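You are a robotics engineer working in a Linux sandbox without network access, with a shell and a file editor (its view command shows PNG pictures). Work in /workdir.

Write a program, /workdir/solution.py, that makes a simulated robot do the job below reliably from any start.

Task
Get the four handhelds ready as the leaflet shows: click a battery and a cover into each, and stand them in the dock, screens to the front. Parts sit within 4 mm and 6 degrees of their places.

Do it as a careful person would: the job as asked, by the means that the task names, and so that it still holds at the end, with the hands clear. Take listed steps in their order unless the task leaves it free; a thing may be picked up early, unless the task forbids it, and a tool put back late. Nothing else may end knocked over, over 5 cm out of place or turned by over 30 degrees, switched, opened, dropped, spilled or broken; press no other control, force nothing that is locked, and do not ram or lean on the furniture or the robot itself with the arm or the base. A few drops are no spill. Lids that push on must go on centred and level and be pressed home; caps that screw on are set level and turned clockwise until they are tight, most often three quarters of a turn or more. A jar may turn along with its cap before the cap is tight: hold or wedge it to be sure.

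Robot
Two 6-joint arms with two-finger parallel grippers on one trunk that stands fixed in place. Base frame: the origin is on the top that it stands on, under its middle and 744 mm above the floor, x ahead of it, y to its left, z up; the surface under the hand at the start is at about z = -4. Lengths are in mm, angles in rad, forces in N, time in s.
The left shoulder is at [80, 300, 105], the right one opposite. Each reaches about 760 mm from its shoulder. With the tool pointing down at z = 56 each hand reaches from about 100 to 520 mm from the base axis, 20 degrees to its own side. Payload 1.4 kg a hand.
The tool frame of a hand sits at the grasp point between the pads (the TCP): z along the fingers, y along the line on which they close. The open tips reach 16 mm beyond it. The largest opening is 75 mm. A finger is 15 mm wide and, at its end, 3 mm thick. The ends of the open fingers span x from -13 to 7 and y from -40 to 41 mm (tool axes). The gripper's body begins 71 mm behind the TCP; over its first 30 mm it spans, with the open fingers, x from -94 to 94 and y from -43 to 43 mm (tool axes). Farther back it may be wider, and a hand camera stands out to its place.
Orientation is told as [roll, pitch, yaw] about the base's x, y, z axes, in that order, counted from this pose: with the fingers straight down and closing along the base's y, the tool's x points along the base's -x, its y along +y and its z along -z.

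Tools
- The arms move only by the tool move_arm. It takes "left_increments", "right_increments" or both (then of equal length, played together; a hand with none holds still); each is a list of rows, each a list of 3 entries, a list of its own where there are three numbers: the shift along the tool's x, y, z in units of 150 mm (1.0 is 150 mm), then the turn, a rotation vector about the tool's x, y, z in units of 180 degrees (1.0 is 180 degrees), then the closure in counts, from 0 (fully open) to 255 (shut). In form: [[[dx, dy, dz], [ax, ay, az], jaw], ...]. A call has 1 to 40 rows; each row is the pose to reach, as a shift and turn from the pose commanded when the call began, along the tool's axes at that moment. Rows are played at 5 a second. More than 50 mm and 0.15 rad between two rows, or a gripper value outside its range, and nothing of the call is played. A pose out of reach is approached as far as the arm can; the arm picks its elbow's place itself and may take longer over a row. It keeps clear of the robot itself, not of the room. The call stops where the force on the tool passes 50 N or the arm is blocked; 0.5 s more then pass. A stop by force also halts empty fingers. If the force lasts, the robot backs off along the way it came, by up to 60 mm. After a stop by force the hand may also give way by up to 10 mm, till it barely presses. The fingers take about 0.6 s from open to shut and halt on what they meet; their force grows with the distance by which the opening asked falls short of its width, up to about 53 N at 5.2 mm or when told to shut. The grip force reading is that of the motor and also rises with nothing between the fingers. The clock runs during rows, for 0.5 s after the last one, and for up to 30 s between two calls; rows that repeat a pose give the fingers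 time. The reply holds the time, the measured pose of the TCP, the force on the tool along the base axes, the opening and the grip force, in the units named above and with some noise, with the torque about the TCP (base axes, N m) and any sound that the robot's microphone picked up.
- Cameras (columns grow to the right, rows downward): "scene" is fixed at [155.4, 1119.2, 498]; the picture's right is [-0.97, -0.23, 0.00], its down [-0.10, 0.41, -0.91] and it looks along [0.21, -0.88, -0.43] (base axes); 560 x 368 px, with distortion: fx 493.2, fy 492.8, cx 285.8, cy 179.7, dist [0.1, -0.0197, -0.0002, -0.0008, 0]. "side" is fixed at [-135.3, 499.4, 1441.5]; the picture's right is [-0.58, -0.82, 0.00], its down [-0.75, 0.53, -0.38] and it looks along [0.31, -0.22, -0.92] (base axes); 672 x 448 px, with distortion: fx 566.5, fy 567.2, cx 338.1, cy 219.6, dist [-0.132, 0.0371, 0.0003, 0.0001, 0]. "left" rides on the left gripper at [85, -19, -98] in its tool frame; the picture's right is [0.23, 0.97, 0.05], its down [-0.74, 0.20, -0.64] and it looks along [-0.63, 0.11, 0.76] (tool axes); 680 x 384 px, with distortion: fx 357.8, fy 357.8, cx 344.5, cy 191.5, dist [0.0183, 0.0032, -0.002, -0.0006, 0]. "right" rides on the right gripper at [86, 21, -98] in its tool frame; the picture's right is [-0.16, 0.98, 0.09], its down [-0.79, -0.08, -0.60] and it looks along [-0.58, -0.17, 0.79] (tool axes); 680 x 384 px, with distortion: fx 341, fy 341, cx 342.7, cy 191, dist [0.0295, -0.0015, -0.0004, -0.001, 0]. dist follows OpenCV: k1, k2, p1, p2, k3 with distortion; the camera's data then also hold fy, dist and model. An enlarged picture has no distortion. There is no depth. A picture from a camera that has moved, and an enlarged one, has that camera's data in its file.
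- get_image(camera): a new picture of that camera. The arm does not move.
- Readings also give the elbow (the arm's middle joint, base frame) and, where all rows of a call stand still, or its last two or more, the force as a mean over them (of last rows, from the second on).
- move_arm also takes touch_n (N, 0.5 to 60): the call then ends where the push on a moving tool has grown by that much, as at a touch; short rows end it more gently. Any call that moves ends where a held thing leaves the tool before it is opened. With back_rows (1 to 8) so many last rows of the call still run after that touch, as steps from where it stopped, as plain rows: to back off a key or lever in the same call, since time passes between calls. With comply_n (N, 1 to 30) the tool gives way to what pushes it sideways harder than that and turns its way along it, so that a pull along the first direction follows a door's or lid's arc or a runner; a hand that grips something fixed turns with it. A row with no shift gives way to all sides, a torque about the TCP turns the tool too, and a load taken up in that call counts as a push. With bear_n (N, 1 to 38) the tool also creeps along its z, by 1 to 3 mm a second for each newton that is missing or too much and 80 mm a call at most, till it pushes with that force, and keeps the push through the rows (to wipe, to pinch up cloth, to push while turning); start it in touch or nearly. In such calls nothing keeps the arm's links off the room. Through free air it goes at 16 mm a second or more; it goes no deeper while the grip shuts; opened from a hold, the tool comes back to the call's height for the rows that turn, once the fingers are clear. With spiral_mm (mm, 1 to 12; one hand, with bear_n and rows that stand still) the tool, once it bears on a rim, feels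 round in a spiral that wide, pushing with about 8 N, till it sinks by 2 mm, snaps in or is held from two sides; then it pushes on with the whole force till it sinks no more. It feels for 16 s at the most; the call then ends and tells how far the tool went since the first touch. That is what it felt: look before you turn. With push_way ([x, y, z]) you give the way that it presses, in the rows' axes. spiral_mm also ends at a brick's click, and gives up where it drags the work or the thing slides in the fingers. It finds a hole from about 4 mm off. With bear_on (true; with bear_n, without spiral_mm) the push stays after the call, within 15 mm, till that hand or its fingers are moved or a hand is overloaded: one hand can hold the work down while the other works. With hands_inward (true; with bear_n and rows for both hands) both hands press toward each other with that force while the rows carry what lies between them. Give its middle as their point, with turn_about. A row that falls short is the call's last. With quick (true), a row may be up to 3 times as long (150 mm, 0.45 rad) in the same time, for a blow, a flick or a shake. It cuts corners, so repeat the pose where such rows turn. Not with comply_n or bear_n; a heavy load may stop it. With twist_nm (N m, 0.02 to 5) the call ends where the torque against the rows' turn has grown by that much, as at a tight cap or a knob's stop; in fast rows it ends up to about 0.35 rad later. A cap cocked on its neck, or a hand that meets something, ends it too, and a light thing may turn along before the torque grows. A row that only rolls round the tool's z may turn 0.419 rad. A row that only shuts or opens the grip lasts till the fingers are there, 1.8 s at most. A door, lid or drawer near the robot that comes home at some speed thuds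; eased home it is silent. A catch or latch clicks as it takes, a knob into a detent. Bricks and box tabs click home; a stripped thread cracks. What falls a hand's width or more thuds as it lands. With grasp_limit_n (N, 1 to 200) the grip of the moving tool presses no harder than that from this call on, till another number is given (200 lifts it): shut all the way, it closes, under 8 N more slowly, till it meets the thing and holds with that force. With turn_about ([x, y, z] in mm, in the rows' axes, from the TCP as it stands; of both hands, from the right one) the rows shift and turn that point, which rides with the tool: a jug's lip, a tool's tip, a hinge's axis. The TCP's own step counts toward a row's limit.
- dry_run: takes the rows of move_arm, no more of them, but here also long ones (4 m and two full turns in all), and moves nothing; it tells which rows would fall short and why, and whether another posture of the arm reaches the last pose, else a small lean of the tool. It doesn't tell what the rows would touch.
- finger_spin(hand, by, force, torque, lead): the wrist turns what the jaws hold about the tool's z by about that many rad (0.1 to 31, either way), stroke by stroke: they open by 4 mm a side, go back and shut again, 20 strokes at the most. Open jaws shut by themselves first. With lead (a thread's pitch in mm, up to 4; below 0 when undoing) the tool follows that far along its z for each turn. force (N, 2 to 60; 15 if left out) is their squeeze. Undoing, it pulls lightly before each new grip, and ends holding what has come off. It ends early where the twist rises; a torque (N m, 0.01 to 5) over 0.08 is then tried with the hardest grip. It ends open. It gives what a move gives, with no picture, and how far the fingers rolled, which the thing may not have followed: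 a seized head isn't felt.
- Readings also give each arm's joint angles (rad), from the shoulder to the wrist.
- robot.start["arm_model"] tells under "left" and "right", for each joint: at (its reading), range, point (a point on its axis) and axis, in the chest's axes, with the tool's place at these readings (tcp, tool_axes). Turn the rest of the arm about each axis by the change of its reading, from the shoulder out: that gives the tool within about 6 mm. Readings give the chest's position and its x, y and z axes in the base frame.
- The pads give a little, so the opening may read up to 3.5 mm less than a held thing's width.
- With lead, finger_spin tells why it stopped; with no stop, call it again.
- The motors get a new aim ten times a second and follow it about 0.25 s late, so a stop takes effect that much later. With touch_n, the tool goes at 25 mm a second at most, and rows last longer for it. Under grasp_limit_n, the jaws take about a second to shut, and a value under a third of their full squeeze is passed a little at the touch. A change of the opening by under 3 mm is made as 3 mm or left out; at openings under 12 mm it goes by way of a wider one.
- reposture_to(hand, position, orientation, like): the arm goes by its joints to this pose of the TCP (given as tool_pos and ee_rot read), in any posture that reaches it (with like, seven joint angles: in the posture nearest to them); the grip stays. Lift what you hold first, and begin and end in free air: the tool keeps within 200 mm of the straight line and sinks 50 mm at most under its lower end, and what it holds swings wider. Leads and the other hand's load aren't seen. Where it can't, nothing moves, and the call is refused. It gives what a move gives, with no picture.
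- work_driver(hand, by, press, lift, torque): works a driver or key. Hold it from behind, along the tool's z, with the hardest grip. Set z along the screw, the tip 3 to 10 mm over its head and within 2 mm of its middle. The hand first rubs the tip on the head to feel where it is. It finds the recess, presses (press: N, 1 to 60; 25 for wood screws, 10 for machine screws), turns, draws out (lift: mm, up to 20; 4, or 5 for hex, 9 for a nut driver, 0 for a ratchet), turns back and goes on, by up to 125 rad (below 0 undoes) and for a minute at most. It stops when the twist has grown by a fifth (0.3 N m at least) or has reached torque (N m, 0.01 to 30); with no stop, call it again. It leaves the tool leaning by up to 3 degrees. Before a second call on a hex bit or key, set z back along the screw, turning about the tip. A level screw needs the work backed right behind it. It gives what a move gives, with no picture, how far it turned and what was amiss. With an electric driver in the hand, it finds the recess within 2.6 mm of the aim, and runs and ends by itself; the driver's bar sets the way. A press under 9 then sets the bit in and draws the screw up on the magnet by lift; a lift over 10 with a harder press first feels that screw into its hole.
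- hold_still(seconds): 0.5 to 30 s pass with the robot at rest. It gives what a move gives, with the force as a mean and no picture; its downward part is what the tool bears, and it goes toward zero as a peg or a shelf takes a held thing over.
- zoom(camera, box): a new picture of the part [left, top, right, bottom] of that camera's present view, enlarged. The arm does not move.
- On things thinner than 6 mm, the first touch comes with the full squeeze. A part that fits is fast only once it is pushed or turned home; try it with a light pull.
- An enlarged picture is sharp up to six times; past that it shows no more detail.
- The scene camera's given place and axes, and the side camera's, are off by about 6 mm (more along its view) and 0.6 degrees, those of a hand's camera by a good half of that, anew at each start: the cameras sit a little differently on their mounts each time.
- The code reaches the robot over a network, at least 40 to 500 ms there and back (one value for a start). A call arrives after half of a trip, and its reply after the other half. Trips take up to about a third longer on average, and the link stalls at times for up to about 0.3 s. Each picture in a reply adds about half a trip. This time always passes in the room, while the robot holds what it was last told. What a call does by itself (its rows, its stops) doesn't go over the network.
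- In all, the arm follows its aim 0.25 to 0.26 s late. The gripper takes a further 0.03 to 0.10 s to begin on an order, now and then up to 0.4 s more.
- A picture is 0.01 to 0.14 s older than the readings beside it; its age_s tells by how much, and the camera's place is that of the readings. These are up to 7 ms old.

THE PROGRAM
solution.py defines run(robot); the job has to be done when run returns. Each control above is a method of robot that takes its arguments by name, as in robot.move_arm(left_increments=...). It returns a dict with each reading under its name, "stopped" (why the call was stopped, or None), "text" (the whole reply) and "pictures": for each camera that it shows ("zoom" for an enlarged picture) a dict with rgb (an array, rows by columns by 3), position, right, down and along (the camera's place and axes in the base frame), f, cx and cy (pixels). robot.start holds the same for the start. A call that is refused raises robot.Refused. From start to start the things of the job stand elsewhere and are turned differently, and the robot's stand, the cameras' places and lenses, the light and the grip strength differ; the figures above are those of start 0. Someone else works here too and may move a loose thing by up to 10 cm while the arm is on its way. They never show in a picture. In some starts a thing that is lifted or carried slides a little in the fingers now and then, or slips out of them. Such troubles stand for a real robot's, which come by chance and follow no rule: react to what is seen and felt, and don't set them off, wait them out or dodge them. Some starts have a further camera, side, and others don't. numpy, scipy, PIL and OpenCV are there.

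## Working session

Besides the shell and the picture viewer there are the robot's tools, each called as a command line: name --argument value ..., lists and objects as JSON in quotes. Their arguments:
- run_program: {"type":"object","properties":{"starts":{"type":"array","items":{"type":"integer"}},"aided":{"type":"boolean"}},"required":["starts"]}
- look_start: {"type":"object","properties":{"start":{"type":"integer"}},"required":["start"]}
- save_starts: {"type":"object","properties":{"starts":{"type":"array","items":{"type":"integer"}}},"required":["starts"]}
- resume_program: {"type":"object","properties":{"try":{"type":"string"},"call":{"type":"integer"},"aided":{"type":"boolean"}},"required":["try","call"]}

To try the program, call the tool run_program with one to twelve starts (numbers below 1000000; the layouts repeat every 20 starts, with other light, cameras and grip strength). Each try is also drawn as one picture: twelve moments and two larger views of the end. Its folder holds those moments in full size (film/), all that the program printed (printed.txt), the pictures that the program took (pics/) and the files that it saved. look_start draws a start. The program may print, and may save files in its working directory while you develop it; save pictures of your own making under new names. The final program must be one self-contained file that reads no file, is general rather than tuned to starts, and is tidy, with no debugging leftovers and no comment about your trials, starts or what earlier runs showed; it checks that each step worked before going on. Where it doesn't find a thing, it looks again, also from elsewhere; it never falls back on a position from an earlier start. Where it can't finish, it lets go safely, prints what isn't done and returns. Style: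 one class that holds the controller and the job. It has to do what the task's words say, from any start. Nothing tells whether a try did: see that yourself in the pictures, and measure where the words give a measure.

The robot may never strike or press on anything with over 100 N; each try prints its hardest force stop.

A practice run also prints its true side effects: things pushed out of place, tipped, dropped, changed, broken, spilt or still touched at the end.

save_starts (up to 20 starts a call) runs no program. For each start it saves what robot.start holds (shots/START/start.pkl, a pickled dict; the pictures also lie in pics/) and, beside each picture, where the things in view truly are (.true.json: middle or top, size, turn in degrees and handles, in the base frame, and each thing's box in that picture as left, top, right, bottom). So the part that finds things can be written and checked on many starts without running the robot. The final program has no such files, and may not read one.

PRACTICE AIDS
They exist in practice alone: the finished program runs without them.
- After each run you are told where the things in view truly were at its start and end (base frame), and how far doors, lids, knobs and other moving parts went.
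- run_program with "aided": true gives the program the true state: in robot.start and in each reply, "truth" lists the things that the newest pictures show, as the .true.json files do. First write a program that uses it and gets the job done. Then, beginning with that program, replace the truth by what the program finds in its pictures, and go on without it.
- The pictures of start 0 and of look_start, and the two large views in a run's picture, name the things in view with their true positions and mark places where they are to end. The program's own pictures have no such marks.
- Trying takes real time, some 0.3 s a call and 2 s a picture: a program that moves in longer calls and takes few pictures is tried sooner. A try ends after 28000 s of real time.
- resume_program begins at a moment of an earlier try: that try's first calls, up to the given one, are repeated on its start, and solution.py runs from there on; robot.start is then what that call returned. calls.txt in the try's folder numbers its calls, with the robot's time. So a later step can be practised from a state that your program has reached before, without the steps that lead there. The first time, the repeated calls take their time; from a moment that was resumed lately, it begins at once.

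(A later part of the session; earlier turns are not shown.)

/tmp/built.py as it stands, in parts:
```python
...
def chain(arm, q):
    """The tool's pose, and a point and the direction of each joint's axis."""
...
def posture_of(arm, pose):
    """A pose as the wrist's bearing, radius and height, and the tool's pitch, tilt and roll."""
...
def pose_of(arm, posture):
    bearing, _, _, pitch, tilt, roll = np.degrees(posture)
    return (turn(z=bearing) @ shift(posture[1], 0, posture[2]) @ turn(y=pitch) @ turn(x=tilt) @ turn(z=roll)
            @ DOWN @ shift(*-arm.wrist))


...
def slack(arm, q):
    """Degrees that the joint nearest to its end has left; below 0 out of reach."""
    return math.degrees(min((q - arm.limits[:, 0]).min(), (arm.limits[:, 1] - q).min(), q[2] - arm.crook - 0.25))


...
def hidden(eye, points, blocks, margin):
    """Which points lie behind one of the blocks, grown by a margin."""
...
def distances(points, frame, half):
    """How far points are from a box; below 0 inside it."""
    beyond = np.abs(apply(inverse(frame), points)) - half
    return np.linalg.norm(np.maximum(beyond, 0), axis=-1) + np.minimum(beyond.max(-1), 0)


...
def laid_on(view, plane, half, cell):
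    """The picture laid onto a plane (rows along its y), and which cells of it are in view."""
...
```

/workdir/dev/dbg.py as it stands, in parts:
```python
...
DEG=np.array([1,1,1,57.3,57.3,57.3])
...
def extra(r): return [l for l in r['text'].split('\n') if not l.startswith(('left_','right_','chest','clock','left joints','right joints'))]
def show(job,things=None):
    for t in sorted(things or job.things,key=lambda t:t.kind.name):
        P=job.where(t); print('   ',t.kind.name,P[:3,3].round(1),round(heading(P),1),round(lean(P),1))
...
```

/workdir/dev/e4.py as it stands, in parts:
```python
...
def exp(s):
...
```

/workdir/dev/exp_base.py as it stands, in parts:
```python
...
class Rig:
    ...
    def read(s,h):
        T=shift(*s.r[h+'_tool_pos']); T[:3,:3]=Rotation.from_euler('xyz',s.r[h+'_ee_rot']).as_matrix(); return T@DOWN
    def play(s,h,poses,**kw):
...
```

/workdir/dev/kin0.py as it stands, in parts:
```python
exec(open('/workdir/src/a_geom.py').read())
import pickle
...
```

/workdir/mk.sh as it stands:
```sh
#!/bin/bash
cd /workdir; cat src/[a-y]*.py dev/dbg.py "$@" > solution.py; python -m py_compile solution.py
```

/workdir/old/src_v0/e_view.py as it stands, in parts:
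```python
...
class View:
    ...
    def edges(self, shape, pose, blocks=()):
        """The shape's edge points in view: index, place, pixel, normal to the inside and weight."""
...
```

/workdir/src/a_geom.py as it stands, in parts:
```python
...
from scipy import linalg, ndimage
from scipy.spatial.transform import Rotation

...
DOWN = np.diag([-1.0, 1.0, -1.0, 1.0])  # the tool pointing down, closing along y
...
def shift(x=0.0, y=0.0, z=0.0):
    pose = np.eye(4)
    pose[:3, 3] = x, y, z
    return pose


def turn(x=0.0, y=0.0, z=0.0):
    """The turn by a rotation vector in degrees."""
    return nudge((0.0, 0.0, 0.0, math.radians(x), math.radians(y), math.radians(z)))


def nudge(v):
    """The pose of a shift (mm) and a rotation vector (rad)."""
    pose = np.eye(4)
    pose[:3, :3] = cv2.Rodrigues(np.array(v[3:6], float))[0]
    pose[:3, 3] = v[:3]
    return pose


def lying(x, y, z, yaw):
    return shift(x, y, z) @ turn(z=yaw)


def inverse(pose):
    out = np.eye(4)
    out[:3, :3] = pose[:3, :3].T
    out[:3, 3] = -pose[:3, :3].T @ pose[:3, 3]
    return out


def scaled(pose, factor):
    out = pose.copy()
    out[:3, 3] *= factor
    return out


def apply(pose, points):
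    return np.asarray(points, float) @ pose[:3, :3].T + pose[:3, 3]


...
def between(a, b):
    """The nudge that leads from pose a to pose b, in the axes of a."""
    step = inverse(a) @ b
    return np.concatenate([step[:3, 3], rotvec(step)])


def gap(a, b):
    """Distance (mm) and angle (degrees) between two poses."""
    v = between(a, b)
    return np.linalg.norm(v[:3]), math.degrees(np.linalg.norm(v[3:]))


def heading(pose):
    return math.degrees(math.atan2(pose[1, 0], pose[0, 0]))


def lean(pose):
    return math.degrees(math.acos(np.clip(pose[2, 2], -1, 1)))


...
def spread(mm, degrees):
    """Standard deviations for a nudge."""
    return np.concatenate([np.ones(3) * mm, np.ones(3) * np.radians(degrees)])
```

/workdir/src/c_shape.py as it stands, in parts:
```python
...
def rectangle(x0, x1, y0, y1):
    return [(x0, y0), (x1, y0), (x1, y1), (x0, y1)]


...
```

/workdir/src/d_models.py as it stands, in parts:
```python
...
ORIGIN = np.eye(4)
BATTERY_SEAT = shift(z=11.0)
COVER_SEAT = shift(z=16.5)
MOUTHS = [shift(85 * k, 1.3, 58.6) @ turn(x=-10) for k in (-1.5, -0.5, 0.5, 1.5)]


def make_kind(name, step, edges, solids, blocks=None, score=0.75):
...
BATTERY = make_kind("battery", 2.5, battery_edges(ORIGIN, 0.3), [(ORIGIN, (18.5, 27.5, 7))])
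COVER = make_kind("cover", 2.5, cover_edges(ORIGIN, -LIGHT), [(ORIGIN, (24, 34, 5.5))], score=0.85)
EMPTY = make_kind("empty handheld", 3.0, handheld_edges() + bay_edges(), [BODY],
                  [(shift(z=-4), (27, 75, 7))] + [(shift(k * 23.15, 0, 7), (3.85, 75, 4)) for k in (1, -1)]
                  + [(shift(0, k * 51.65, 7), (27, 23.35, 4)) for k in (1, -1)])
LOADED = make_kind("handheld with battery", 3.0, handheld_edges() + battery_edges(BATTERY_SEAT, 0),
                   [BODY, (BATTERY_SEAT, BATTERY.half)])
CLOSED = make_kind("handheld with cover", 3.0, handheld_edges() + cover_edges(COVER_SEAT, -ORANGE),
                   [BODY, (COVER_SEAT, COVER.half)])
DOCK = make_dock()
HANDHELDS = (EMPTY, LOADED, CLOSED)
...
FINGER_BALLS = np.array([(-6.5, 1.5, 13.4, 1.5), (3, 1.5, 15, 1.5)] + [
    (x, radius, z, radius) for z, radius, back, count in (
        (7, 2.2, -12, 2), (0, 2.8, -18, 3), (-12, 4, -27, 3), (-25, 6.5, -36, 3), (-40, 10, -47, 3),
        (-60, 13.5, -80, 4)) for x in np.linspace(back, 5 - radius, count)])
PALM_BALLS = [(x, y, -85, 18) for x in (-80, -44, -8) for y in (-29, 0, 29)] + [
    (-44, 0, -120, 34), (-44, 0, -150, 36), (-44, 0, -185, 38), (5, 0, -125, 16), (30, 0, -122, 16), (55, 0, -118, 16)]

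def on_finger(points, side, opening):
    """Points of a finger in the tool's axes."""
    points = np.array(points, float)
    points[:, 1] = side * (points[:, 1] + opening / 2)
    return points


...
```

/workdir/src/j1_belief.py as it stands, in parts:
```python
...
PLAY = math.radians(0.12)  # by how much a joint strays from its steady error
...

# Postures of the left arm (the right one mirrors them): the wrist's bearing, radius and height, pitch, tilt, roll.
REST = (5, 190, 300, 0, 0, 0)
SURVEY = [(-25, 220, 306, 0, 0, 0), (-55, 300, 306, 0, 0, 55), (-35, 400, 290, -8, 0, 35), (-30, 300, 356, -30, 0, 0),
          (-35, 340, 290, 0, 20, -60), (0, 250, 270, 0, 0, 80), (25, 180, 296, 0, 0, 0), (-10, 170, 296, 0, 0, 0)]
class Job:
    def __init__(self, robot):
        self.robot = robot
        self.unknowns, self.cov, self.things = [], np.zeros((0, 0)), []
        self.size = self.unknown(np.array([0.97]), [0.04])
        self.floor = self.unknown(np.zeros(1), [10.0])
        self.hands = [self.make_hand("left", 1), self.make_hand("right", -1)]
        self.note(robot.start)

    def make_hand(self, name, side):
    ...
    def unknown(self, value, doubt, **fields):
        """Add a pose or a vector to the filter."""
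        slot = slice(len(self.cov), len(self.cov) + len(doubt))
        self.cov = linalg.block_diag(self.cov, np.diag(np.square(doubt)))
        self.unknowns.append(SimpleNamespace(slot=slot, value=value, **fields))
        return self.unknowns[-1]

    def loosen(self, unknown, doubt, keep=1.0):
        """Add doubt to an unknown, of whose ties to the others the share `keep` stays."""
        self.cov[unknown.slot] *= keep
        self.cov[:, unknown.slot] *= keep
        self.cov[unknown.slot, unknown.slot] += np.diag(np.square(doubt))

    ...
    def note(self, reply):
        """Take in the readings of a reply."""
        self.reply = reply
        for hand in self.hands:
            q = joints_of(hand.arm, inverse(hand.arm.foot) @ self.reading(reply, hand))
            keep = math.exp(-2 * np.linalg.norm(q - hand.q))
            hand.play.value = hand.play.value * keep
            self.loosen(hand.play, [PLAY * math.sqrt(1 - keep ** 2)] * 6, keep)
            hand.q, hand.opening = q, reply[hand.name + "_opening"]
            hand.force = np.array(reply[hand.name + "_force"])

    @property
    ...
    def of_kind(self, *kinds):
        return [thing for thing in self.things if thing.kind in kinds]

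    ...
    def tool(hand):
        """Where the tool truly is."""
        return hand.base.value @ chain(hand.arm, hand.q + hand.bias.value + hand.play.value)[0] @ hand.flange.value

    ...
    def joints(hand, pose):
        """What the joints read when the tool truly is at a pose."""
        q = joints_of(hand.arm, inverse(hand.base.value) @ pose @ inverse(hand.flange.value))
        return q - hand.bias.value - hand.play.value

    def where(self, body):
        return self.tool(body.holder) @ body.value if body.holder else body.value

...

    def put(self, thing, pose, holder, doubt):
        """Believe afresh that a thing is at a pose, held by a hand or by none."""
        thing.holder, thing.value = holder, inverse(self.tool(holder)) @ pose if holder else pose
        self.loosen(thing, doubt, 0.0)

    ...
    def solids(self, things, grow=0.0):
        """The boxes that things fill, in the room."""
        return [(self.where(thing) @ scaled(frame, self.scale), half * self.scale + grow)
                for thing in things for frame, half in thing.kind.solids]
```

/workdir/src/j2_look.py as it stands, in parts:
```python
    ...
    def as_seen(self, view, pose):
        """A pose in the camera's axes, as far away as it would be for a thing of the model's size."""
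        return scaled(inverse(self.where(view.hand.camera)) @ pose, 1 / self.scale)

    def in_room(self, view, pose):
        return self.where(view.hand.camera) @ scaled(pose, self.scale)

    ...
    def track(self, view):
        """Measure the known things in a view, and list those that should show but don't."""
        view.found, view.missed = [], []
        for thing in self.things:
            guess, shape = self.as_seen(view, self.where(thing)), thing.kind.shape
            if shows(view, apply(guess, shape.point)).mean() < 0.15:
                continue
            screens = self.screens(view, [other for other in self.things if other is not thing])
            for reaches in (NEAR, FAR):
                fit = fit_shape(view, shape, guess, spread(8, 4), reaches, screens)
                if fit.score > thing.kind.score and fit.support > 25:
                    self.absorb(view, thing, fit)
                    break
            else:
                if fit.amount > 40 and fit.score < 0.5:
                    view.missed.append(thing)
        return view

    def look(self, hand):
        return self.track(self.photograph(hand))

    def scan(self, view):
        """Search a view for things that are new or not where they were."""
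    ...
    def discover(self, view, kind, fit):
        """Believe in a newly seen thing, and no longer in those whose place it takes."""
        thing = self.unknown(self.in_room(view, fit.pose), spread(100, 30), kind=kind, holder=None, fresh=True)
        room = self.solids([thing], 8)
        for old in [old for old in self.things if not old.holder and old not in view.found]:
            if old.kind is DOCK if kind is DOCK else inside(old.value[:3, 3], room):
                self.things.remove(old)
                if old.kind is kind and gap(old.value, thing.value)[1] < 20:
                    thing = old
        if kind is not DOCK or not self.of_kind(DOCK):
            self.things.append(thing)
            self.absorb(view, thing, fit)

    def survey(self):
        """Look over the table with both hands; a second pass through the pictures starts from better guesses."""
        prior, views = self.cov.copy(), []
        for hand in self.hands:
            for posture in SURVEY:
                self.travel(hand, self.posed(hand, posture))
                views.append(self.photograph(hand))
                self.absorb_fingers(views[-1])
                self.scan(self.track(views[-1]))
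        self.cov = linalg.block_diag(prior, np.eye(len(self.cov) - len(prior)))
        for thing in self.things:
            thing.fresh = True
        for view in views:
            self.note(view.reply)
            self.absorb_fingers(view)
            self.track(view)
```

View /workdir/dev/m1.png

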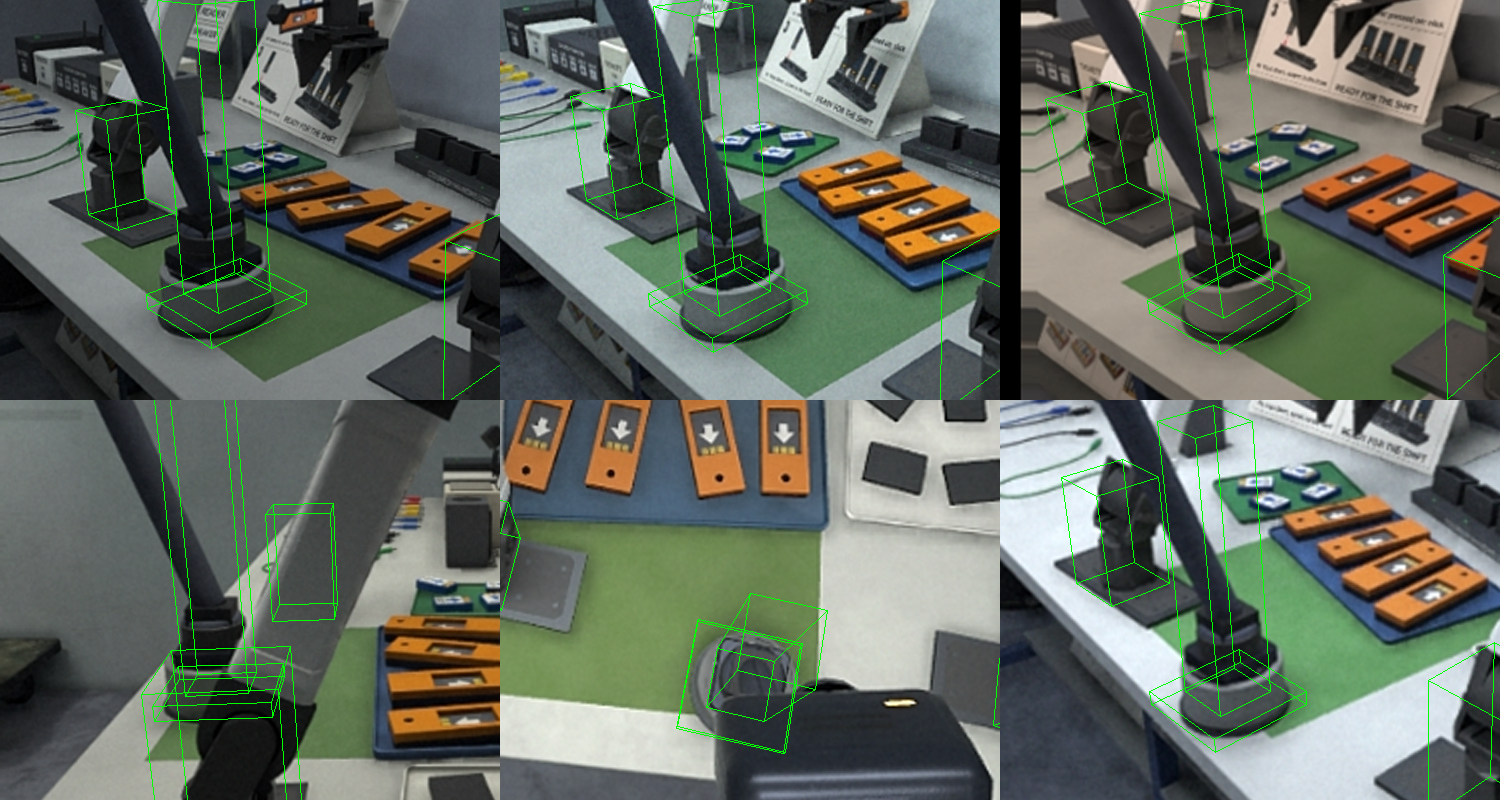

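```bash
cd /workdir && python - <<'E'
p='src/a_geom.py'; s=open(p).read()
s=s.replace("from scipy.spatial.transform","from scipy.spatial import ConvexHull\nfrom scipy.spatial.distance import cdist\nfrom scipy.spatial.transform")
open(p,'w').write(s)
p='src/j1_belief.py'; s=open(p).read()
s=s.replace("""            self.loosen(hand.play, [PLAY * math.sqrt(1 - keep ** 2)] * 6, keep)
            hand.q, hand.opening = q, reply[hand.name + "_opening"]
            hand.force = np.array(reply[hand.name + "_force"])
""","""            hand.q, hand.opening, hand.force = q, reply[hand.name + "_opening"], np.array(reply[hand.name + "_force"])
            strain = max(0.0, np.linalg.norm(hand.force) - 6) / 12
            self.loosen(hand.play, [PLAY * (math.sqrt(1 - keep ** 2) + strain)] * 6, keep)
""").replace("math.exp(-2 * np","math.exp(-3 * np").replace("REST = (5, 190, 300,","REST = (20, 190, 300,")
s=s.replace("""        self.note(robot.start)
""","""        self.random = np.random.default_rng(0)
        self.fence = np.array([[1.0, 0.0, -600.0]])
        self.roughness = None
        self.note(robot.start)
""")
open(p,'w').write(s)
p='src/d_models.py'; s=open(p).read()
s=s.replace('''

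def on_finger''','''FIXTURES = [(shift(z=15), (58, 58, 20)), (shift(z=30), (42, 42, 30)), (shift(z=55), (32, 32, 60)),
            (shift(-65, 0, 350), (85, 22, 250))] + [
    solid for y in (300, -300) for solid in ((shift(67, y, 70), (48, 45, 75)), (shift(60, y, 0), (52, 102, 10)))]


def on_finger''')
s+='''

# ---------------------------------------------------------------- grasps

def make_grasp(kind, frame, tilt, price, reach=(4, 0, 16.5)):
    """A grasp that brings the tool's point `reach` to the origin of a frame on a thing. The fingers
    come down the frame's z and close along its y; `tilt` leans the hand towards its camera."""
    return SimpleNamespace(frame=frame, hold=turn(y=-tilt) @ DOWN @ shift(*np.negative(reach)), price=price,
                           width=2 * np.abs(frame[:3, 1]) @ kind.half)


BATTERY.grasps, COVER.grasps = ([make_grasp(kind, lying(0, 0, z, yaw) @ shift(-5), tilt, price + (yaw % 180 == 0) * across)
                                 for yaw in (0, 90, 180, 270) for tilt, price in ((0, 0), (-10, 1), (10, 1), (20, 4))]
                                for kind, z, across in ((BATTERY, -3, 0.5), (COVER, -3, 1.5)))
BACK_GRASPS = [make_grasp(CLOSED, lying(0, y, -6, yaw) @ shift(-5), tilt, abs(tilt) / 15 + abs(y) / 15)
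               for yaw in (90, 270) for y in (0, -18, -36) for tilt in (0, -12, 15, 30)]
FRONT_GRASPS = [make_grasp(CLOSED, shift(0, y, -1) @ turn(y=180) @ turn(z=90), tilt, price + abs(y - 48) / 15, (-2, 0, 5))
                for y in (48, 36) for tilt, price in ((-35, 0), (-20, 1.5), (-45, 0.5))]
'''
open(p,'w').write(s)
E
cat > src/j3_move.py <<'E'

    # ------------------------------------------------------------ keeping clear

    def balls(self, hand, q, opening, load=None):
        """Balls (x, y, z, radius) that fill a hand's load, the hand, and its arm down to the shoulder."""
        pose, points, axes = chain(hand.arm, q + hand.bias.value + hand.play.value)
        balls = [np.c_[apply(load.value @ scaled(frame, self.scale), LATTICE * half * self.scale), np.zeros(len(LATTICE))]
                 for frame, half in (load.kind.solids if load else ())]
        balls = np.concatenate(balls + [on_finger(FINGER_BALLS, 1, opening), on_finger(FINGER_BALLS, -1, opening),
                                        PALM_BALLS, [[*apply(hand.camera.value, (0, 0, -12)), 32]]])
        balls[:, :3] = apply(pose @ hand.flange.value, balls[:, :3])
        links = np.concatenate([[points[4] + 24 * axes[4]], LINKS @ points])
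        balls = np.concatenate([balls, np.c_[links, np.full(len(links), 39.0)]])
        balls[:, :3] = apply(hand.base.value, balls[:, :3])
        return balls

    def surroundings(self, hand, but=(), alone=False):
        """What a hand has to keep clear of; `alone` leaves out the other arm."""
        boxes = self.solids(thing for thing in self.things if thing.holder is not hand and thing not in but)
        boxes += FIXTURES + [(shift(z=self.floor.value[0] - 104), (2000, 2000, 100))]
        other = self.other(hand)
        return SimpleNamespace(backs=np.array([inverse(frame)[:3] for frame, _ in boxes]),
                               halves=np.array([half for _, half in boxes])[:, :, None],
                               arm=self.balls(other, other.q, other.opening)[-1 if alone else 0:])

    def clearance(self, balls, around):
        """How far an arm's balls stay from the things, from the arms, and inside the known part of the room."""
        centres, radii = balls[:, :3], balls[:, 3]
        beyond = np.abs(around.backs[:, :, :3] @ centres.T + around.backs[:, :, 3:]) - around.halves
        things = np.linalg.norm(np.maximum(beyond, 0), axis=1) + np.minimum(beyond.max(1), 0) - radii
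        outside = (centres[:, :2] @ self.fence[:, :2].T + self.fence[:, 2]).max(1)
        return np.array([things.min(), min(apart(balls, around.arm), apart(balls[:-len(LINKS)], balls[-4:])),
                         (45 + 0.36 * centres[:, 2] - outside - radii).min()])

    def effort(self, hand, pose, opening, around):
        """How awkward a pose is for an arm; infinite where it can't be taken."""
        q = self.joints(hand, pose)
        spare = slack(hand.arm, q)
        if spare < 3:
            return np.inf
        things, arms, fence = self.clearance(self.balls(hand, q, opening), around)
        if things < -1.5 or arms < 8:
            return np.inf
        return 25 / spare + 6 / (things + 2) + 30 / arms + max(0.0, -fence) / 5

    def route(self, hand, goal):
        """Poses that lead to a goal: the straight way through the postures, or else a detour."""
        around, load = self.surroundings(hand), self.load(hand)
        opening = max(hand.opening, 75 - hand.jaw / 3.4)

        def margins(pose):
            q = self.joints(hand, pose)
            return np.append(self.clearance(self.balls(hand, q, opening, load), around), slack(hand.arm, q))

        ends = self.tool(hand), goal
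        needed = np.minimum((16, 25, 0, 1), np.minimum(*map(margins, ends)) - (2, 3, 5, 1))
        a, b = (posture_of(hand.arm, inverse(hand.arm.foot) @ pose) for pose in ends)
        for attempt in range(600):
            width = min(1.0, attempt / 150) * np.array([0.3, 70, 50, 0.3, 0.3, 0.3])
            bend = (self.random.normal(size=6) + (0.3 * hand.side, -0.7, 1, -0.3, 0, 0)) * width
            shares = np.sort(self.random.uniform(size=(2, 6 if attempt > 200 else 1)), axis=0)
            poses = self.arc(hand, [a, *(a + (b - a) * shares + bend)[:2 * attempt], b])
            if all((margins(pose) >= needed).all() for pose in poses[1::2] + poses[::2]):
                return poses
        raise RuntimeError(f"the {hand.name} arm has no free way")

    # ------------------------------------------------------------ moving

    @staticmethod
    def posed(hand, posture):
        """The pose of one of the listed postures."""
        mirror = math.radians(hand.side)
        return hand.arm.foot @ pose_of(hand.arm, np.multiply(posture, (mirror, 1, 1, abs(mirror), mirror, mirror)))

    @staticmethod
    def arc(hand, postures):
        """Poses along a chain of postures, near enough to each other for rows."""
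        poses = []
        for a, b in zip(postures, postures[1:]):
            probe = [pose_of(hand.arm, posture) for posture in np.linspace(a, b, 5)]
            count = 1 + int(4 * np.max([np.divide(gap(p, q), (30, 7)) for p, q in zip(probe, probe[1:])]))
            poses += [hand.arm.foot @ pose_of(hand.arm, posture) for posture in np.linspace(a, b, count + 1)[1:]]
        return poses

    def command(self, hand, steps, **options):
        """Play nudges of the commanded pose as rows; gives why the call was stopped, or None."""
        rows = [[(v[:3] / 150).tolist(), (v[3:] / np.pi).tolist(), hand.jaw] for v in np.array(steps, float)]
        self.note(self.robot.move_arm(**{hand.name + "_increments": rows}, **options))
        for thing in self.things:
            if thing.holder and thing.holder.opening < thing.holder.width - 5:
                self.lose(thing, "slipped out of the fingers")
        return self.reply["stopped"]

    def follow(self, hand, poses):
        """Lead the tool through true poses."""
        for k in range(0, len(poses), 40):
            here = chain(hand.arm, hand.q)[0]
            steps = [between(here, chain(hand.arm, self.joints(hand, pose))[0]) for pose in poses[k:k + 40]]
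            if self.command(hand, steps):
                raise RuntimeError(f"the {hand.name} arm was stopped: {self.reply['stopped']}")

    def line(self, hand, goal, step=12.0):
        """Move the tool straight to a pose, in rows of `step` mm."""
        here = self.tool(hand)
        way, (mm, degrees) = between(here, goal), gap(here, goal)
        count = 1 + int(max(mm / step, degrees / 4))
        self.follow(hand, [here @ nudge(way * (k + 1) / count) for k in range(count)])

    def reach(self, hand, goal, within=1.0, step=12.0):
        """Move straight to a pose, and correct what the soft joints leave of the way."""
        for _ in range(3):
            miss = between(goal, self.tool(hand)) * (1, 1, 0.7, 100, 100, 60)
            if np.abs(miss).max() > within:
                self.line(hand, goal, step)

    def travel(self, hand, goal):
        if max(gap(self.tool(hand), goal)) > 4:
            self.follow(hand, self.route(hand, goal))

    def park(self, hand):
        if gap(self.tool(hand), self.posed(hand, REST))[0] > 15:
            self.travel(hand, self.posed(hand, REST))

    @staticmethod
    def ask_opening(hand, opening):
        """Have the next rows open the fingers this wide."""
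        hand.jaw = int(np.clip(255 - 3.4 * opening, 0, 255))

    def set_opening(self, hand, opening, **options):
        self.ask_opening(hand, opening)
        self.command(hand, np.zeros((2, 6)), **options)
E
cat >> src/c_shape.py <<'E'


def apart(a, b):
    """The least distance between two sets of balls."""
    return (cdist(a[:, :3], b[:, :3]) - a[:, 3:] - b[:, 3]).min()
E
python - <<'E'
p='/workdir/src/d_models.py'; s=open(p).read()
s=s.replace("FIXTURES = ","""LINKS = np.r_[np.linspace(*np.eye(6)[[3, 2]], 6), np.linspace(*np.eye(6)[[2, 1]], 6)[1:]]  # shares of the joints' places
LATTICE = np.array(list(itertools.product((-1, 0, 1), (-1, -0.5, 0, 0.5, 1), (-1, 1))))
FIXTURES = """)
open(p,'w').write(s)
p='/workdir/src/j2_look.py'; s=open(p).read()
s=s.replace("""            self.track(view)
""","""            self.track(view)
            self.chart(view)
        corners = [apply(frame, LATTICE * half)[:, :2] for frame, half in self.solids(self.things)]
        self.fence = ConvexHull(np.concatenate(corners + [rectangle(-100, 200, -420, 420)])).equations

    def chart(self, view):
        \"\"\"Note how plain the table looks between the arms: things can be set down where it shows no edges.\"\"\"
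        plane = self.as_seen(view, shift(*CHART_MIDDLE, self.floor.value[0] - 4))
        colour, seen = laid_on(view, plane, np.divide(CHART_HALF, self.scale), CHART_CELL / self.scale)
        steps = ndimage.morphological_gradient(cv2.blur(colour, (2, 2)), (3, 3, 1)).max(2)
        self.roughness = np.minimum(self.roughness, np.where(ndimage.binary_erosion(seen), steps, 60))

    def rough(self, pose, half):
        \"\"\"The strongest edge that the table shows under a thing.\"\"\"
        points = apply(pose, FOOTPRINT * (half * self.scale + 4))[:, :2]
        cells = (points - CHART_MIDDLE)[:, ::-1] / CHART_CELL + np.array(self.roughness.shape) // 2
        return np.sort(ndimage.map_coordinates(self.roughness, cells.T, order=0, cval=60))[-5:].mean()
""")
open(p,'w').write(s)
p='/workdir/src/j1_belief.py'; s=open(p).read()
s=s.replace("self.roughness = None","self.roughness = 60").replace("""
# Postures of""","""CHART_MIDDLE, CHART_HALF, CHART_CELL = (230, 0), (181, 301), 3
FOOTPRINT = np.array(list(itertools.product(np.linspace(-1, 1, 11), np.linspace(-1, 1, 17), [0])))

# Postures of""").replace("** 2)CHART","** 2)\nCHART")
open(p,'w').write(s)
E
grep -n "CHART_MIDDLE, " -B2 -A3 src/j1_belief.py
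```

```text
7-PLAY = math.radians(0.12)  # by how much a joint strays from its steady error
8-MODEL_NOISE = np.diag(spread((0.15, 0.15, 0.3), 0.15) ** 2)
9:CHART_MIDDLE, CHART_HALF, CHART_CELL = (230, 0), (181, 301), 3
10-FOOTPRINT = np.array(list(itertools.product(np.linspace(-1, 1, 11), np.linspace(-1, 1, 17), [0])))
11-
12-# Postures of the left arm (the right one mirrors them): the wrist's bearing, radius and height, pitch, tilt, roll.
```

```bash
cd /workdir && cat > src/j4_handle.py <<'E'

    # ------------------------------------------------------------ taking and leaving things

    def lose(self, thing, why):
        """Stop believing in a thing, and break off the step."""
        self.last_seen = self.where(thing)[:3, 3]
        self.things = [other for other in self.things if other is not thing]
        raise RuntimeError(f"a {thing.kind.name} {why}")

    def confirm(self, hand, *things):
        """Measure things again, and break off the step unless they are about where they were."""
        before = [self.where(thing) for thing in things]
        view = self.look(hand)
        if view.missed or any(thing not in view.found for thing in things):
            self.scan(view)
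        for thing, pose in zip(things, before):
            if thing not in view.found and not thing.holder:
                self.lose(thing, "is no longer at its place")
            if gap(pose, self.where(thing))[0] > 12:
                raise RuntimeError(f"a {thing.kind.name} has moved")
        return view

    def on(self, pose, frame):
        """Where a frame of a model is on a thing at a pose."""
        return pose @ scaled(frame, self.scale)

    def at(self, pose, grasp):
        """Where the tool is in a grasp of a thing at a pose."""
        return self.on(pose, grasp.frame) @ grasp.hold

    def efforts(self, poses, grasps, but=(), room=3.0):
        """The efforts to come down on poses of a thing, by pose, hand and grasp."""
        table = np.empty((len(poses), 2, len(grasps)))
        for h, hand in enumerate(self.hands):
            around = self.surroundings(hand, but, alone=True)
            for (p, pose), (g, grasp) in itertools.product(enumerate(poses), enumerate(grasps)):
                tool = self.at(pose, grasp)
                table[p, h, g] = np.inf if slack(hand.arm, self.joints(hand, HOVER @ tool)) < 2 else (
                    grasp.price + self.effort(hand, tool, grasp.width * self.scale + 2 * room, around))
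        return table

    def present_grasp(self, thing):
        return SimpleNamespace(frame=ORIGIN, hold=inverse(thing.value), price=0.0, width=thing.holder.width / self.scale)

    def wide_enough(self, hand, tool, width, thing):
        """An opening that leaves the fingers as much room towards a thing as towards its neighbours."""
        around, q = self.surroundings(hand, [thing], alone=True), self.joints(hand, tool)
        return width + 2 * max((2.5, 3.5, 5, 7), key=lambda room: min(
            room, self.clearance(self.balls(hand, q, width + 2 * room), around)[0] + 1) + room / 100)

    def grip(self, hand, thing, grasp):
        width = grasp.width * self.scale
        self.set_opening(hand, 0, grasp_limit_n=200 if thing.kind in HANDHELDS else 35)
        if not width - 4.5 < hand.opening < width + 2.5:
            self.set_opening(hand, width + 8)
            raise RuntimeError(f"the fingers missed a {thing.kind.name}")
        hand.width = width
        self.put(thing, self.where(thing), hand, spread(1.5, 1.5))
        thing.value[1, 3] = 0

    def release(self, hand, thing):
        opening = self.wide_enough(hand, self.tool(hand), hand.width, thing)
        self.put(thing, self.where(thing), None, spread(2, 2))
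        thing.fresh = True
        self.set_opening(hand, opening)

    def pick(self, hand, thing, grasp):
        self.park(self.other(hand))
        self.ask_opening(hand, self.wide_enough(hand, self.at(thing.value, grasp), grasp.width * self.scale, thing))
        self.travel(hand, HOVER @ self.at(thing.value, grasp))
        for height in (23 if thing.kind in HANDHELDS else 15, 0):
            self.confirm(hand, thing)
            self.reach(hand, shift(z=height) @ self.at(thing.value, grasp), 1.2)
        self.grip(hand, thing, grasp)
        self.line(hand, HOVER @ self.tool(hand))

    def free_spots(self, kind, count):
        """Poses where a thing can be laid on the table, as near as may be to where both hands reach well."""
        boxes = self.solids(thing for thing in self.things if not thing.holder) + FIXTURES
        spots, height = [], self.floor.value[0] - 3.5 + kind.half[2] * self.scale
        for x, y, yaw in itertools.product(range(70, 380, 12), range(-210, 211, 30), range(0, 180, 30)):
            pose = lying(x, y, height, yaw)
            spots.append((max(self.rough(pose, kind.half), 12) + math.hypot(x - 140, y) / 10, x, y, yaw, pose))
        chosen = []
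        for _, x, y, yaw, pose in sorted(spots, key=lambda spot: spot[0])[:400]:
            outline = apply(pose, LATTICE * kind.half)
            if all(gap(pose, other)[0] > 25 or gap(pose, other)[1] > 1 for other in chosen) and all(
                    distances(outline, frame, half).min() > 14 for frame, half in boxes):
                chosen += [pose, pose @ turn(z=180)]
            if len(chosen) >= count:
                break
        return chosen

    def lay_down(self, hand, thing, spot):
        self.park(self.other(hand))
        self.travel(hand, HOVER @ spot @ inverse(thing.value))
        self.confirm(hand, thing)
        self.reach(hand, shift(z=8) @ spot @ inverse(thing.value), 2.0)
        self.line(hand, shift(z=-1) @ spot @ inverse(thing.value), 4)
        self.release(hand, thing)
        self.line(hand, HOVER @ self.tool(hand))
        self.confirm(hand, thing)

    # ------------------------------------------------------------ batteries and covers

    def seats(self, host, stage):
        """The poses that a part may have in a handheld."""
        return [self.on(host.value, stage.seat) @ turn(z=yaw) for yaw in stage.yaws]

    def misfit(self, part, host, stage):
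        """How far a part is from its seat: sideways and upward in mm, and in degrees."""
        miss = min((between(seat, self.where(part)) for seat in self.seats(host, stage)), key=lambda v: v[3:] @ v[3:])
        return np.array([math.hypot(*miss[:2]), miss[2], math.degrees(np.linalg.norm(miss[3:]))])

    def fit_next(self, stage):
        """Do the next move towards a part of this stage in every handheld."""
        for host in self.of_kind(stage.after):
            if not host.firm:
                host.kind = stage.before
                self.things.append(self.new_thing(stage.part, self.seats(host, stage)[0]))
        parts, hosts = self.of_kind(stage.part), self.of_kind(stage.before)
        held = next((part for part in parts if part.holder), None)
        for part, host in itertools.product(() if held else parts, hosts):
            if (self.misfit(part, host, stage) < stage.placed).all():
                return self.press(part, host, stage)
        grasps = stage.part.grasps
        seating = np.concatenate([self.efforts(self.seats(host, stage), grasps, [host]) for host in hosts])
        if held:
            first, picking = [self.present_grasp(held)], np.full((1, 2, 1), np.inf)
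            picking[0, int(held.holder is self.hands[1])] = 0
            direct = np.concatenate([self.efforts(self.seats(host, stage), first, [host]) for host in hosts]) + picking
            if direct.min() < 60:
                host, yaw = divmod(least(direct)[0], len(stage.yaws))
                return self.insert(held, hosts[host], stage, yaw)
        else:
            first, picking = grasps, self.efforts([part.value for part in parts], grasps)
            direct = picking + seating.min(0)
        if direct.min() > 25:
            spots = self.free_spots(stage.part, 60)
            onward = (self.efforts(spots, grasps) + seating.min(0)).min((1, 2))
            laying = self.efforts(spots, first) + onward[:, None, None] + 0.1 * np.arange(len(spots))[:, None, None]
            if held:
                return self.lay_down(held.holder, held, spots[least(laying + picking)[0]])
            direct = np.minimum(direct, picking + laying.min(0) + 15)
        part, hand, grasp = least(direct)
        return self.pick(self.hands[hand], parts[part], grasps[grasp])

    def insert(self, part, host, stage, yaw):
        """Set a part into its seat, as far as it goes without force."""
        hand = part.holder

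        def above(height):
            return self.seats(host, stage)[yaw] @ shift(z=height) @ inverse(part.value)

        self.park(self.other(hand))
        self.travel(hand, above(36))
        self.confirm(hand, part, host)
        for _ in range(4):
            self.reach(hand, above(12), 0.8)
            self.confirm(hand, part, host)
            if np.abs(between(above(12), self.tool(hand)) * (1, 1, 0.3, 50, 50, 60)).max() < 1.0:
                break
        self.line(hand, above(2), 3)
        self.confirm(hand, part, host)
        if (self.misfit(part, host, stage) > stage.placed).any():
            raise RuntimeError(f"a {part.kind.name} didn't go into its seat")
        self.release(hand, part)
        self.loosen(host, spread((1, 1, 0), (0, 0, 1)))
        self.line(hand, shift(z=30) @ self.tool(hand))
        self.confirm(hand, part, host)

    def press(self, part, host, stage):
        """Press on the middle of a part with the fingertips until it clicks."""
        ways = PRESSES[part.kind.name]
        _, h, way = least(self.efforts([part.value], ways, [part, host], -8))
        hand = self.hands[h]
        self.park(self.other(hand))
        self.ask_opening(hand, 14)
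        self.travel(hand, shift(z=20) @ self.at(part.value, ways[way]))
        self.confirm(hand, part, host)
        self.reach(hand, shift(z=3) @ self.at(part.value, ways[way]), 1.5)
        down, depth, clicked = np.r_[-self.tool(hand)[2, :3], 0, 0, 0], 0, False
        while not clicked and depth < 50 and hand.force[2] < 40 and not self.reply["stopped"]:
            self.command(hand, [2 * down, 4 * down])
            depth += 4
            clicked = any(sound in self.reply["text"] for sound in ("snap", "click"))
        self.command(hand, np.linspace(0 * down, -(depth + 30) * down, 8)[1:])
        self.loosen(host, spread((1, 1, 0), (0, 0, 1)))
        part.fresh = True
        self.confirm(hand, part, host)
        if (self.misfit(part, host, stage) > (3, 2.5 if clicked else 1.2, 4)).any():
            raise RuntimeError(f"a {part.kind.name} didn't click in")
        self.things.remove(part)
        host.kind, host.firm = stage.after, True

    # ------------------------------------------------------------ the dock

    def pockets(self):
        """The poses of handhelds that stand in the dock."""
        return [self.on(self.of_kind(DOCK)[0].value, mouth @ STANDING) for mouth in MOUTHS]

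    def docked(self, thing):
        return not thing.holder and any(np.less(gap(thing.value, pocket), (4, 5)).all() for pocket in self.pockets())

    def dock_next(self):
        """Do the next move towards all handhelds standing in the dock."""
        waiting = [thing for thing in self.of_kind(CLOSED) if not self.docked(thing)]
        free = [k for k, pocket in enumerate(self.pockets())
                if all(thing.holder or gap(pocket, thing.value)[0] > 40 for thing in self.of_kind(CLOSED))]
        pockets = [self.pockets()[k] for k in free]
        docking = self.efforts(pockets, FRONT_GRASPS)
        held = next((thing for thing in waiting if thing.holder), None)
        lying_ones = [thing for thing in waiting if thing is not held]
        grasps = BACK_GRASPS + FRONT_GRASPS
        picking = self.efforts([thing.value for thing in lying_ones], grasps)
        # the effort to get each handheld into either hand, held from the front
        getting = np.minimum(picking[:, ::-1, :len(BACK_GRASPS)].min(2) + 10, picking[:, :, len(BACK_GRASPS):].min(2))
        total = getting[:, None] + docking.min(2)
        if held:
            h = int(held.holder is self.hands[1])
            own = docking.min(2) + 30
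            own[:, h] = self.efforts(pockets, [self.present_grasp(held)])[:, h, 0]
            total = np.concatenate([total, [own]])
        rows, columns = linear_sum_assignment(np.minimum(total.min(2), 300))
        row, column = (rows[-1], columns[-1]) if held else min(zip(rows, columns), key=lambda pair: total[pair].min())
        taker = total[row, column].argmin()
        if not held:
            picking[row, taker, :len(BACK_GRASPS)] += 100
            picking[row, 1 - taker, len(BACK_GRASPS):] += 100
            hand, grasp = least(picking[row])
            self.pick(self.hands[hand], lying_ones[row], grasps[grasp])
        elif taker == h and np.isfinite(total[row, column, h]):
            self.stand(held, free[column])
        else:
            self.hand_over(held, FRONT_GRASPS, np.minimum(docking[column, 1 - h], 100))

    def hand_over(self, thing, grasps, prices):
        """Pass a thing to the other hand, which takes it from the opposite side."""
        giver = thing.holder
        taker = self.other(giver)
        pose, grasp = self.meeting(thing, grasps, prices)
        away = shift(*(self.on(pose, grasp.frame)[:3, 2] * 50))
        self.park(taker)
        self.travel(giver, pose @ inverse(thing.value))
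        self.look(giver)
        self.ask_opening(taker, 75)
        self.travel(taker, away @ self.at(self.where(thing), grasp))
        for share in (0.55, 0):
            self.look(taker)
            self.reach(taker, scaled(away, share) @ self.at(self.where(thing), grasp), 1.2)
        self.grip(taker, thing, grasp)
        self.set_opening(giver, 75)
        self.line(giver, inverse(away) @ self.tool(giver))
        self.look(giver)
        self.look(taker)
        self.park(giver)

    def meeting(self, thing, grasps, prices):
        """A pose of a held thing, and a grasp of it, at which both hands can meet."""
        hands = thing.holder, self.other(thing.holder)
        arounds = [self.surroundings(hand, [thing], alone=True) for hand in hands]
        options = []
        for _ in range(2500):
            pose = (shift(*self.random.uniform((170, -120, 120), (340, 120, 230))) @ turn(x=-90 * hands[0].side)
                    @ turn(*self.random.normal(0, 22, 2)) @ turn(z=self.random.uniform(0, 360)))
            g = self.random.integers(len(grasps))
            tools = pose @ inverse(thing.value), self.at(pose, grasps[g])
            spare = 25.0
            for hand, tool, side in zip(hands, tools, (55, -55)):
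                for away in (0, side):
                    if spare > 8:
                        spare = min(spare, slack(hand.arm, self.joints(hand, shift(*pose[:3, 2] * away) @ tool)))
            if spare > 8:
                options.append((100 / spare + pose[2, 3] / 25 + prices[g], pose, grasps[g], tools))
        for _, pose, grasp, tools in sorted(options, key=lambda option: option[0]):
            balls = [[self.balls(hand, self.joints(hand, shift(*pose[:3, 2] * away) @ tool), 75, self.load(hand))
                      for away in (0, side)] for hand, tool, side in zip(hands, tools, (55, -55))]
            if all((self.clearance(b, around) > (25, 15, 0)).all() for pair, around in zip(balls, arounds) for b in pair):
                if apart(balls[0][0][-len(balls[1][0]):], balls[1][0]) > 8:
                    return pose, grasp
        raise RuntimeError("the hands find no place to meet")

    def viewpoint(self, hand, points, avoid=None):
        """A free pose from which a hand's camera sees some points well, clear of the balls to avoid."""
        around, best = self.surroundings(hand), (-np.inf, None)
        if avoid is not None:
            around.arm = np.concatenate([around.arm, avoid])
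        screens = self.solids(thing for thing in self.things if not thing.holder and thing.kind is not DOCK)
        middle = np.mean(points, axis=0)
        for _ in range(1500):
            angles = self.random.uniform((-180, -60, -60), (180, 60, 60))
            tool = turn(z=angles[0]) @ turn(*angles[1:]) @ DOWN
            sight = np.array([self.random.uniform(-0.4, 0.4), -0.2, 1]) * self.random.uniform(190, 330)
            tool[:3, 3] = middle - apply(tool @ hand.camera.value, sight)
            q = self.joints(hand, tool)
            if slack(hand.arm, q) < 6 or (self.clearance(self.balls(hand, q, 75), around) < (30, 35, 0)).any():
                continue
            eye = (tool @ hand.camera.value)[:3, 3]
            rays = np.linspace(eye, points, 12)[:-2].reshape(-1, 3)
            if apart(np.c_[rays, np.zeros(len(rays))], around.arm) < 5 or hidden(eye, points, screens, 2).any():
                continue
            distance = np.linalg.norm(eye - middle)
            best = max(best, (min((eye - middle)[2] / distance, 0.75) - distance / 400, tool), key=lambda b: b[0])
        return best[1]

    def stand(self, thing, k):
        """Lower a handheld into a pocket of the dock while the other hand's camera watches."""
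        hand, (dock,) = thing.holder, self.of_kind(DOCK)
        watcher = self.other(hand)

        def above(height):
            return self.pockets()[k] @ shift(y=height) @ inverse(thing.value)

        self.park(watcher)
        self.travel(hand, above(62))
        self.look(hand)
        mouth = apply(self.on(dock.value, MOUTHS[k]), [(x, -15, z) for x in (-30, 30) for z in (0, 50)])
        post = self.viewpoint(watcher, mouth, np.concatenate(
            [self.balls(hand, self.joints(hand, above(0) @ shift(z=z)), 75) for z in (0, -55)]))
        if post is not None:
            self.ask_opening(watcher, 75)
            self.travel(watcher, post)
            self.confirm(watcher, dock)
        for height in (42, 42, 22):
            self.reach(hand, above(height), 1.0, 6)
            self.look(watcher)
        self.line(hand, above(-2), 6)
        self.look(watcher)
        self.release(hand, thing)
        self.line(hand, self.tool(hand) @ shift(z=-55))
        self.look(watcher)
        self.look(hand)

    # ------------------------------------------------------------ the job

    def next_stage(self):
        for stage in STAGES:
            if self.of_kind(stage.before) or any(not host.firm for host in self.of_kind(stage.after)):
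                return stage
        return None

    def run(self):
        self.survey()
        for _ in range(80):
            stage = self.next_stage()
            if stage:
                self.fit_next(stage)
            elif not all(map(self.docked, self.of_kind(CLOSED))):
                self.dock_next()
            else:
                break
        for hand in self.hands:
            self.park(hand)
E
python - <<'E'
p='/workdir/src/d_models.py'; s=open(p).read()
s+='''PRESSES = {kind.name: [make_grasp(kind, lying(0, 0, kind.half[2], yaw), tilt, tilt / 10)
                       for yaw in (0, 90, 180, 270) for tilt in (0, 12)] for kind in (BATTERY, COVER)}

STAGES = (SimpleNamespace(part=BATTERY, before=EMPTY, after=LOADED, seat=BATTERY_SEAT, yaws=(0,), placed=(2.5, 6, 6)),
          SimpleNamespace(part=COVER, before=LOADED, after=CLOSED, seat=COVER_SEAT, yaws=(0, 180), placed=(2.5, 6, 6)))


def least(table):
    """The index of a table's least effort."""
    if not np.isfinite(table).any():
        raise RuntimeError("neither hand reaches")
    return np.unravel_index(table.argmin(), table.shape)
'''
s=s.replace("""0.5, 1.5)]
""","""0.5, 1.5)]
STANDING = shift(z=40) @ turn(z=180) @ turn(x=90)  # a handheld in a pocket, from the pocket's mouth
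""",1)
open(p,'w').write(s)
p='/workdir/src/a_geom.py'; s=open(p).read()
s=s.replace("from scipy.spatial import","from scipy.optimize import linear_sum_assignment\nfrom scipy.spatial import")
open(p,'w').write(s)
p='/workdir/src/j1_belief.py'; s=open(p).read()
s=s.replace("CHART_MIDDLE, C","HOVER = shift(z=48)\nCHART_MIDDLE, C").replace("""    def put(self""","""    def new_thing(self, kind, pose):
        return self.unknown(pose, spread(100, 30), kind=kind, holder=None, fresh=True, firm=False)

    def put(self""").replace("SURVEY = [(-25, 220, 306, 0, 0, 0), ","SURVEY = [(-25, 220, 306, 0, 0, 0), (-68, 230, 306, 0, 0, 0), ")
open(p,'w').write(s)
p='/workdir/src/j2_look.py'; s=open(p).read()
s=s.replace("self.unknown(self.in_room(view, fit.pose), spread(100, 30), kind=kind, holder=None, fresh=True)","self.new_thing(kind, self.in_room(view, fit.pose))")
s=s.replace("if fit.amount > 40 and fit.score < 0.5:","if fit.amount > 40 and fit.score < 0.5 * thing.kind.score and not thing.holder:")
open(p,'w').write(s)
E
cat >> dev/dbg.py <<'E'
def _name(a):
    if isinstance(a,SimpleNamespace):
        if hasattr(a,'kind'): return a.kind.name.split()[-1][:4]+('H' if a.kind in HANDHELDS else '')+str(JOB[0].where(a)[:3,3].round().astype(int).tolist())
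        if hasattr(a,'jaw'): return a.name[0].upper()
        if hasattr(a,'hold'): return 'g(%d,%d,y%d)'%(heading(a.frame),round(-math.degrees(math.atan2(-a.hold[0,2],-a.hold[2,2]))),a.frame[1,3])
        return ''
    if isinstance(a,np.ndarray) and a.shape==(4,4): return str(a[:3,3].round().astype(int).tolist()+[round(heading(a))])
    return str(a) if isinstance(a,(int,np.integer,str)) else ''
JOB=[None]
def _trace(n):
    f=getattr(Job,n)
    def g(s,*a,**k):
        JOB[0]=s; print(f'#{len(s.robot.log)} t{s.reply["clock"]:.0f}',n.upper(),*[_name(x) for x in a]); return f(s,*a,**k)
    setattr(Job,n,g)
for _n in 'pick lay_down insert press hand_over stand search'.split():
    if hasattr(Job,_n): _trace(_n)
_cmd=Job.command
def _command(s,h,steps,**k):
    try: return _cmd(s,h,steps,**k)
    finally:
        e=extra(s.reply)
        if e or np.linalg.norm(h.force)>9: print(f'   #{len(s.robot.log)}',h.name[0],'F',h.force,'z %.1f'%s.tool(h)[2,3],'op',h.opening,*e)
Job.command=_command
_fit=fit_shape; FITS=[]
def fit_shape(view,shape,*a,**k):
    f=_fit(view,shape,*a,**k); FITS.append((shape,f)); return f
_mis=Job.misfit
def _misfit(s,*a):
    m=_mis(s,*a)
    if m[0]<15: print('   misfit',m)
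    return m
Job.misfit=_misfit
_trk=Job.track
def _track(s,view):
    JOB[0]=s; FITS.clear(); held=[(t,t.value) for t in s.things if t.holder]; _trk(s,view)
    if view.missed: print(f'   #{len(s.robot.log)} missed',*map(_name,view.missed))
    for t,v in held:
        if t not in view.found: print(f'   #{len(s.robot.log)} held not seen by',view.hand.name,[(round(f.score,2),round(f.amount)) for sh,f in FITS if sh is t.kind.shape])
        elif gap(v,t.value)[0]>1.5 or gap(v,t.value)[1]>1.2: print(f'   #{len(s.robot.log)} slid',(between(v,t.value)*DEG).round(1))
    return view
Job.track=_track
_dis=Job.discover
def _discover(s,view,kind,fit):
    JOB[0]=s; _dis(s,view,kind,fit)
    if len(s.fence)>1: print(f'   #{len(s.robot.log)} discover',kind.name,_name(s.in_room(view,fit.pose)),'lean %.0f score %.2f'%(lean(s.in_room(view,fit.pose)),fit.score))
Job.discover=_discover
E
cat > dev/e5.py <<'E'
def exp(s):
    try: s.run()
    finally: show(s)
E
./mk.sh dev/e5.py
```

```text
(no output)
```

run_program --starts '[3]' --aided true

```text
start 3: the program crashed; ended at 94 s after 36 calls; force stops 0; side effects: none; picture: runs/009_start3/film.png
truly, at the start (base frame, mm): charging dock middle [457.0, 53.0, 22.0], turned -89.0 degrees; handheld middle [273.0, 197.0, 6.0], turned -99.0 degrees; handheld middle [271.0, 121.0, 6.0], turned 80.0 degrees; handheld middle [273.0, 28.0, 6.0], turned 85.0 degrees; handheld middle [266.0, -49.0, 6.0], turned 91.0 degrees; battery middle [233.0, 393.0, 2.0], turned 104.0 degrees; battery cover middle [251.0, -210.0, 1.0], turned 74.0 degrees; battery middle [234.0, 321.0, 2.0], turned 96.0 degrees; battery cover middle [257.0, -299.0, 1.0], turned 53.0 degrees; battery middle [339.0, 380.0, 2.0], turned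 61.0 degrees; battery cover middle [340.0, -215.0, 1.0], turned 90.0 degrees; battery middle [321.0, 310.0, 2.0], turned 96.0 degrees; battery cover middle [365.0, -294.0, 1.0], turned -150.0 degrees; cover tray middle [299.0, -254.0, -4.0], turned -85.0 degrees; battery tray middle [282.0, 353.0, -4.0], turned -95.0 degrees; leaflet middle [529.0, 472.0, 127.0], turned -85.0 degrees
truly, at the end (base frame, mm): charging dock middle [457.0, 53.0, 22.0], turned -89.0 degrees; handheld middle [273.0, 197.0, 6.0], turned -99.0 degrees; handheld middle [271.0, 121.0, 6.0], turned 80.0 degrees; handheld middle [273.0, 28.0, 6.0], turned 85.0 degrees; handheld middle [266.0, -49.0, 6.0], turned 91.0 degrees; battery middle [233.0, 393.0, 2.0], turned 104.0 degrees; battery cover middle [251.0, -210.0, 1.0], turned 74.0 degrees; battery middle [234.0, 321.0, 2.0], turned 96.0 degrees; battery cover middle [257.0, -299.0, 1.0], turned 53.0 degrees; battery middle [339.0, 380.0, 2.0], turned 61.0 degrees; battery cover middle [340.0, -215.0, 1.0], turned 90.0 degrees; battery middle [321.0, 310.0, 2.0], turned 96.0 degrees; battery cover middle [365.0, -294.0, 1.0], turned -150.0 degrees; cover tray middle [299.0, -254.0, -4.0], turned -85.0 degrees; battery tray middle [282.0, 353.0, -4.0], turned -95.0 degrees; handheld tray middle [264.0, 73.0, -4.0], turned -89.0 degrees
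   #4 missed handH[275, 189, 12]
    battery [319.8 300.3   7.1] 96.1 0.1
    battery [233.5 311.6   6.9] 95.4 0.1
    battery [232.  383.7   6.7] 104.2 0.1
    battery [337.6 370.1   6.9] 60.6 0.2
    cover [ 253.2 -307.1    5.5] 52.1 0.0
    cover [ 337.2 -223.8    5.3] 89.4 0.0
    cover [ 247.4 -217.6    5.3] 73.7 0.0
    cover [ 361.7 -303.2    5.3] 29.2 0.0
    dock [454.9  43.1  -4. ] -88.8 0.2
    empty handheld [270.7  20.   10.6] 84.8 0.3
    empty handheld [268.9 112.2  10.5] 79.3 0.2
    empty handheld [263.4 -56.7  10.6] 90.3 0.1
    empty handheld [271.3 188.9  10.4] -98.9 0.1
Traceback (most recent call last):
  File "solution.py", line 1402, in run
    try: exp(job)
         ~~~^^^^^
  File "solution.py", line 1451, in exp
    try: s.run()
         ~~~~~^^
  File "solution.py", line 1372, in run
    self.fit_next(stage)
    ~~~~~~~~~~~~~^^^^^^^
  File "solution.py", line 1170, in fit_next
    part, hand, grasp = least(direct)
                        ~~~~~^^^^^^^^
  File "solution.py", line 465, in least
    raise RuntimeError("neither hand reaches")
RuntimeError: neither hand reaches
```

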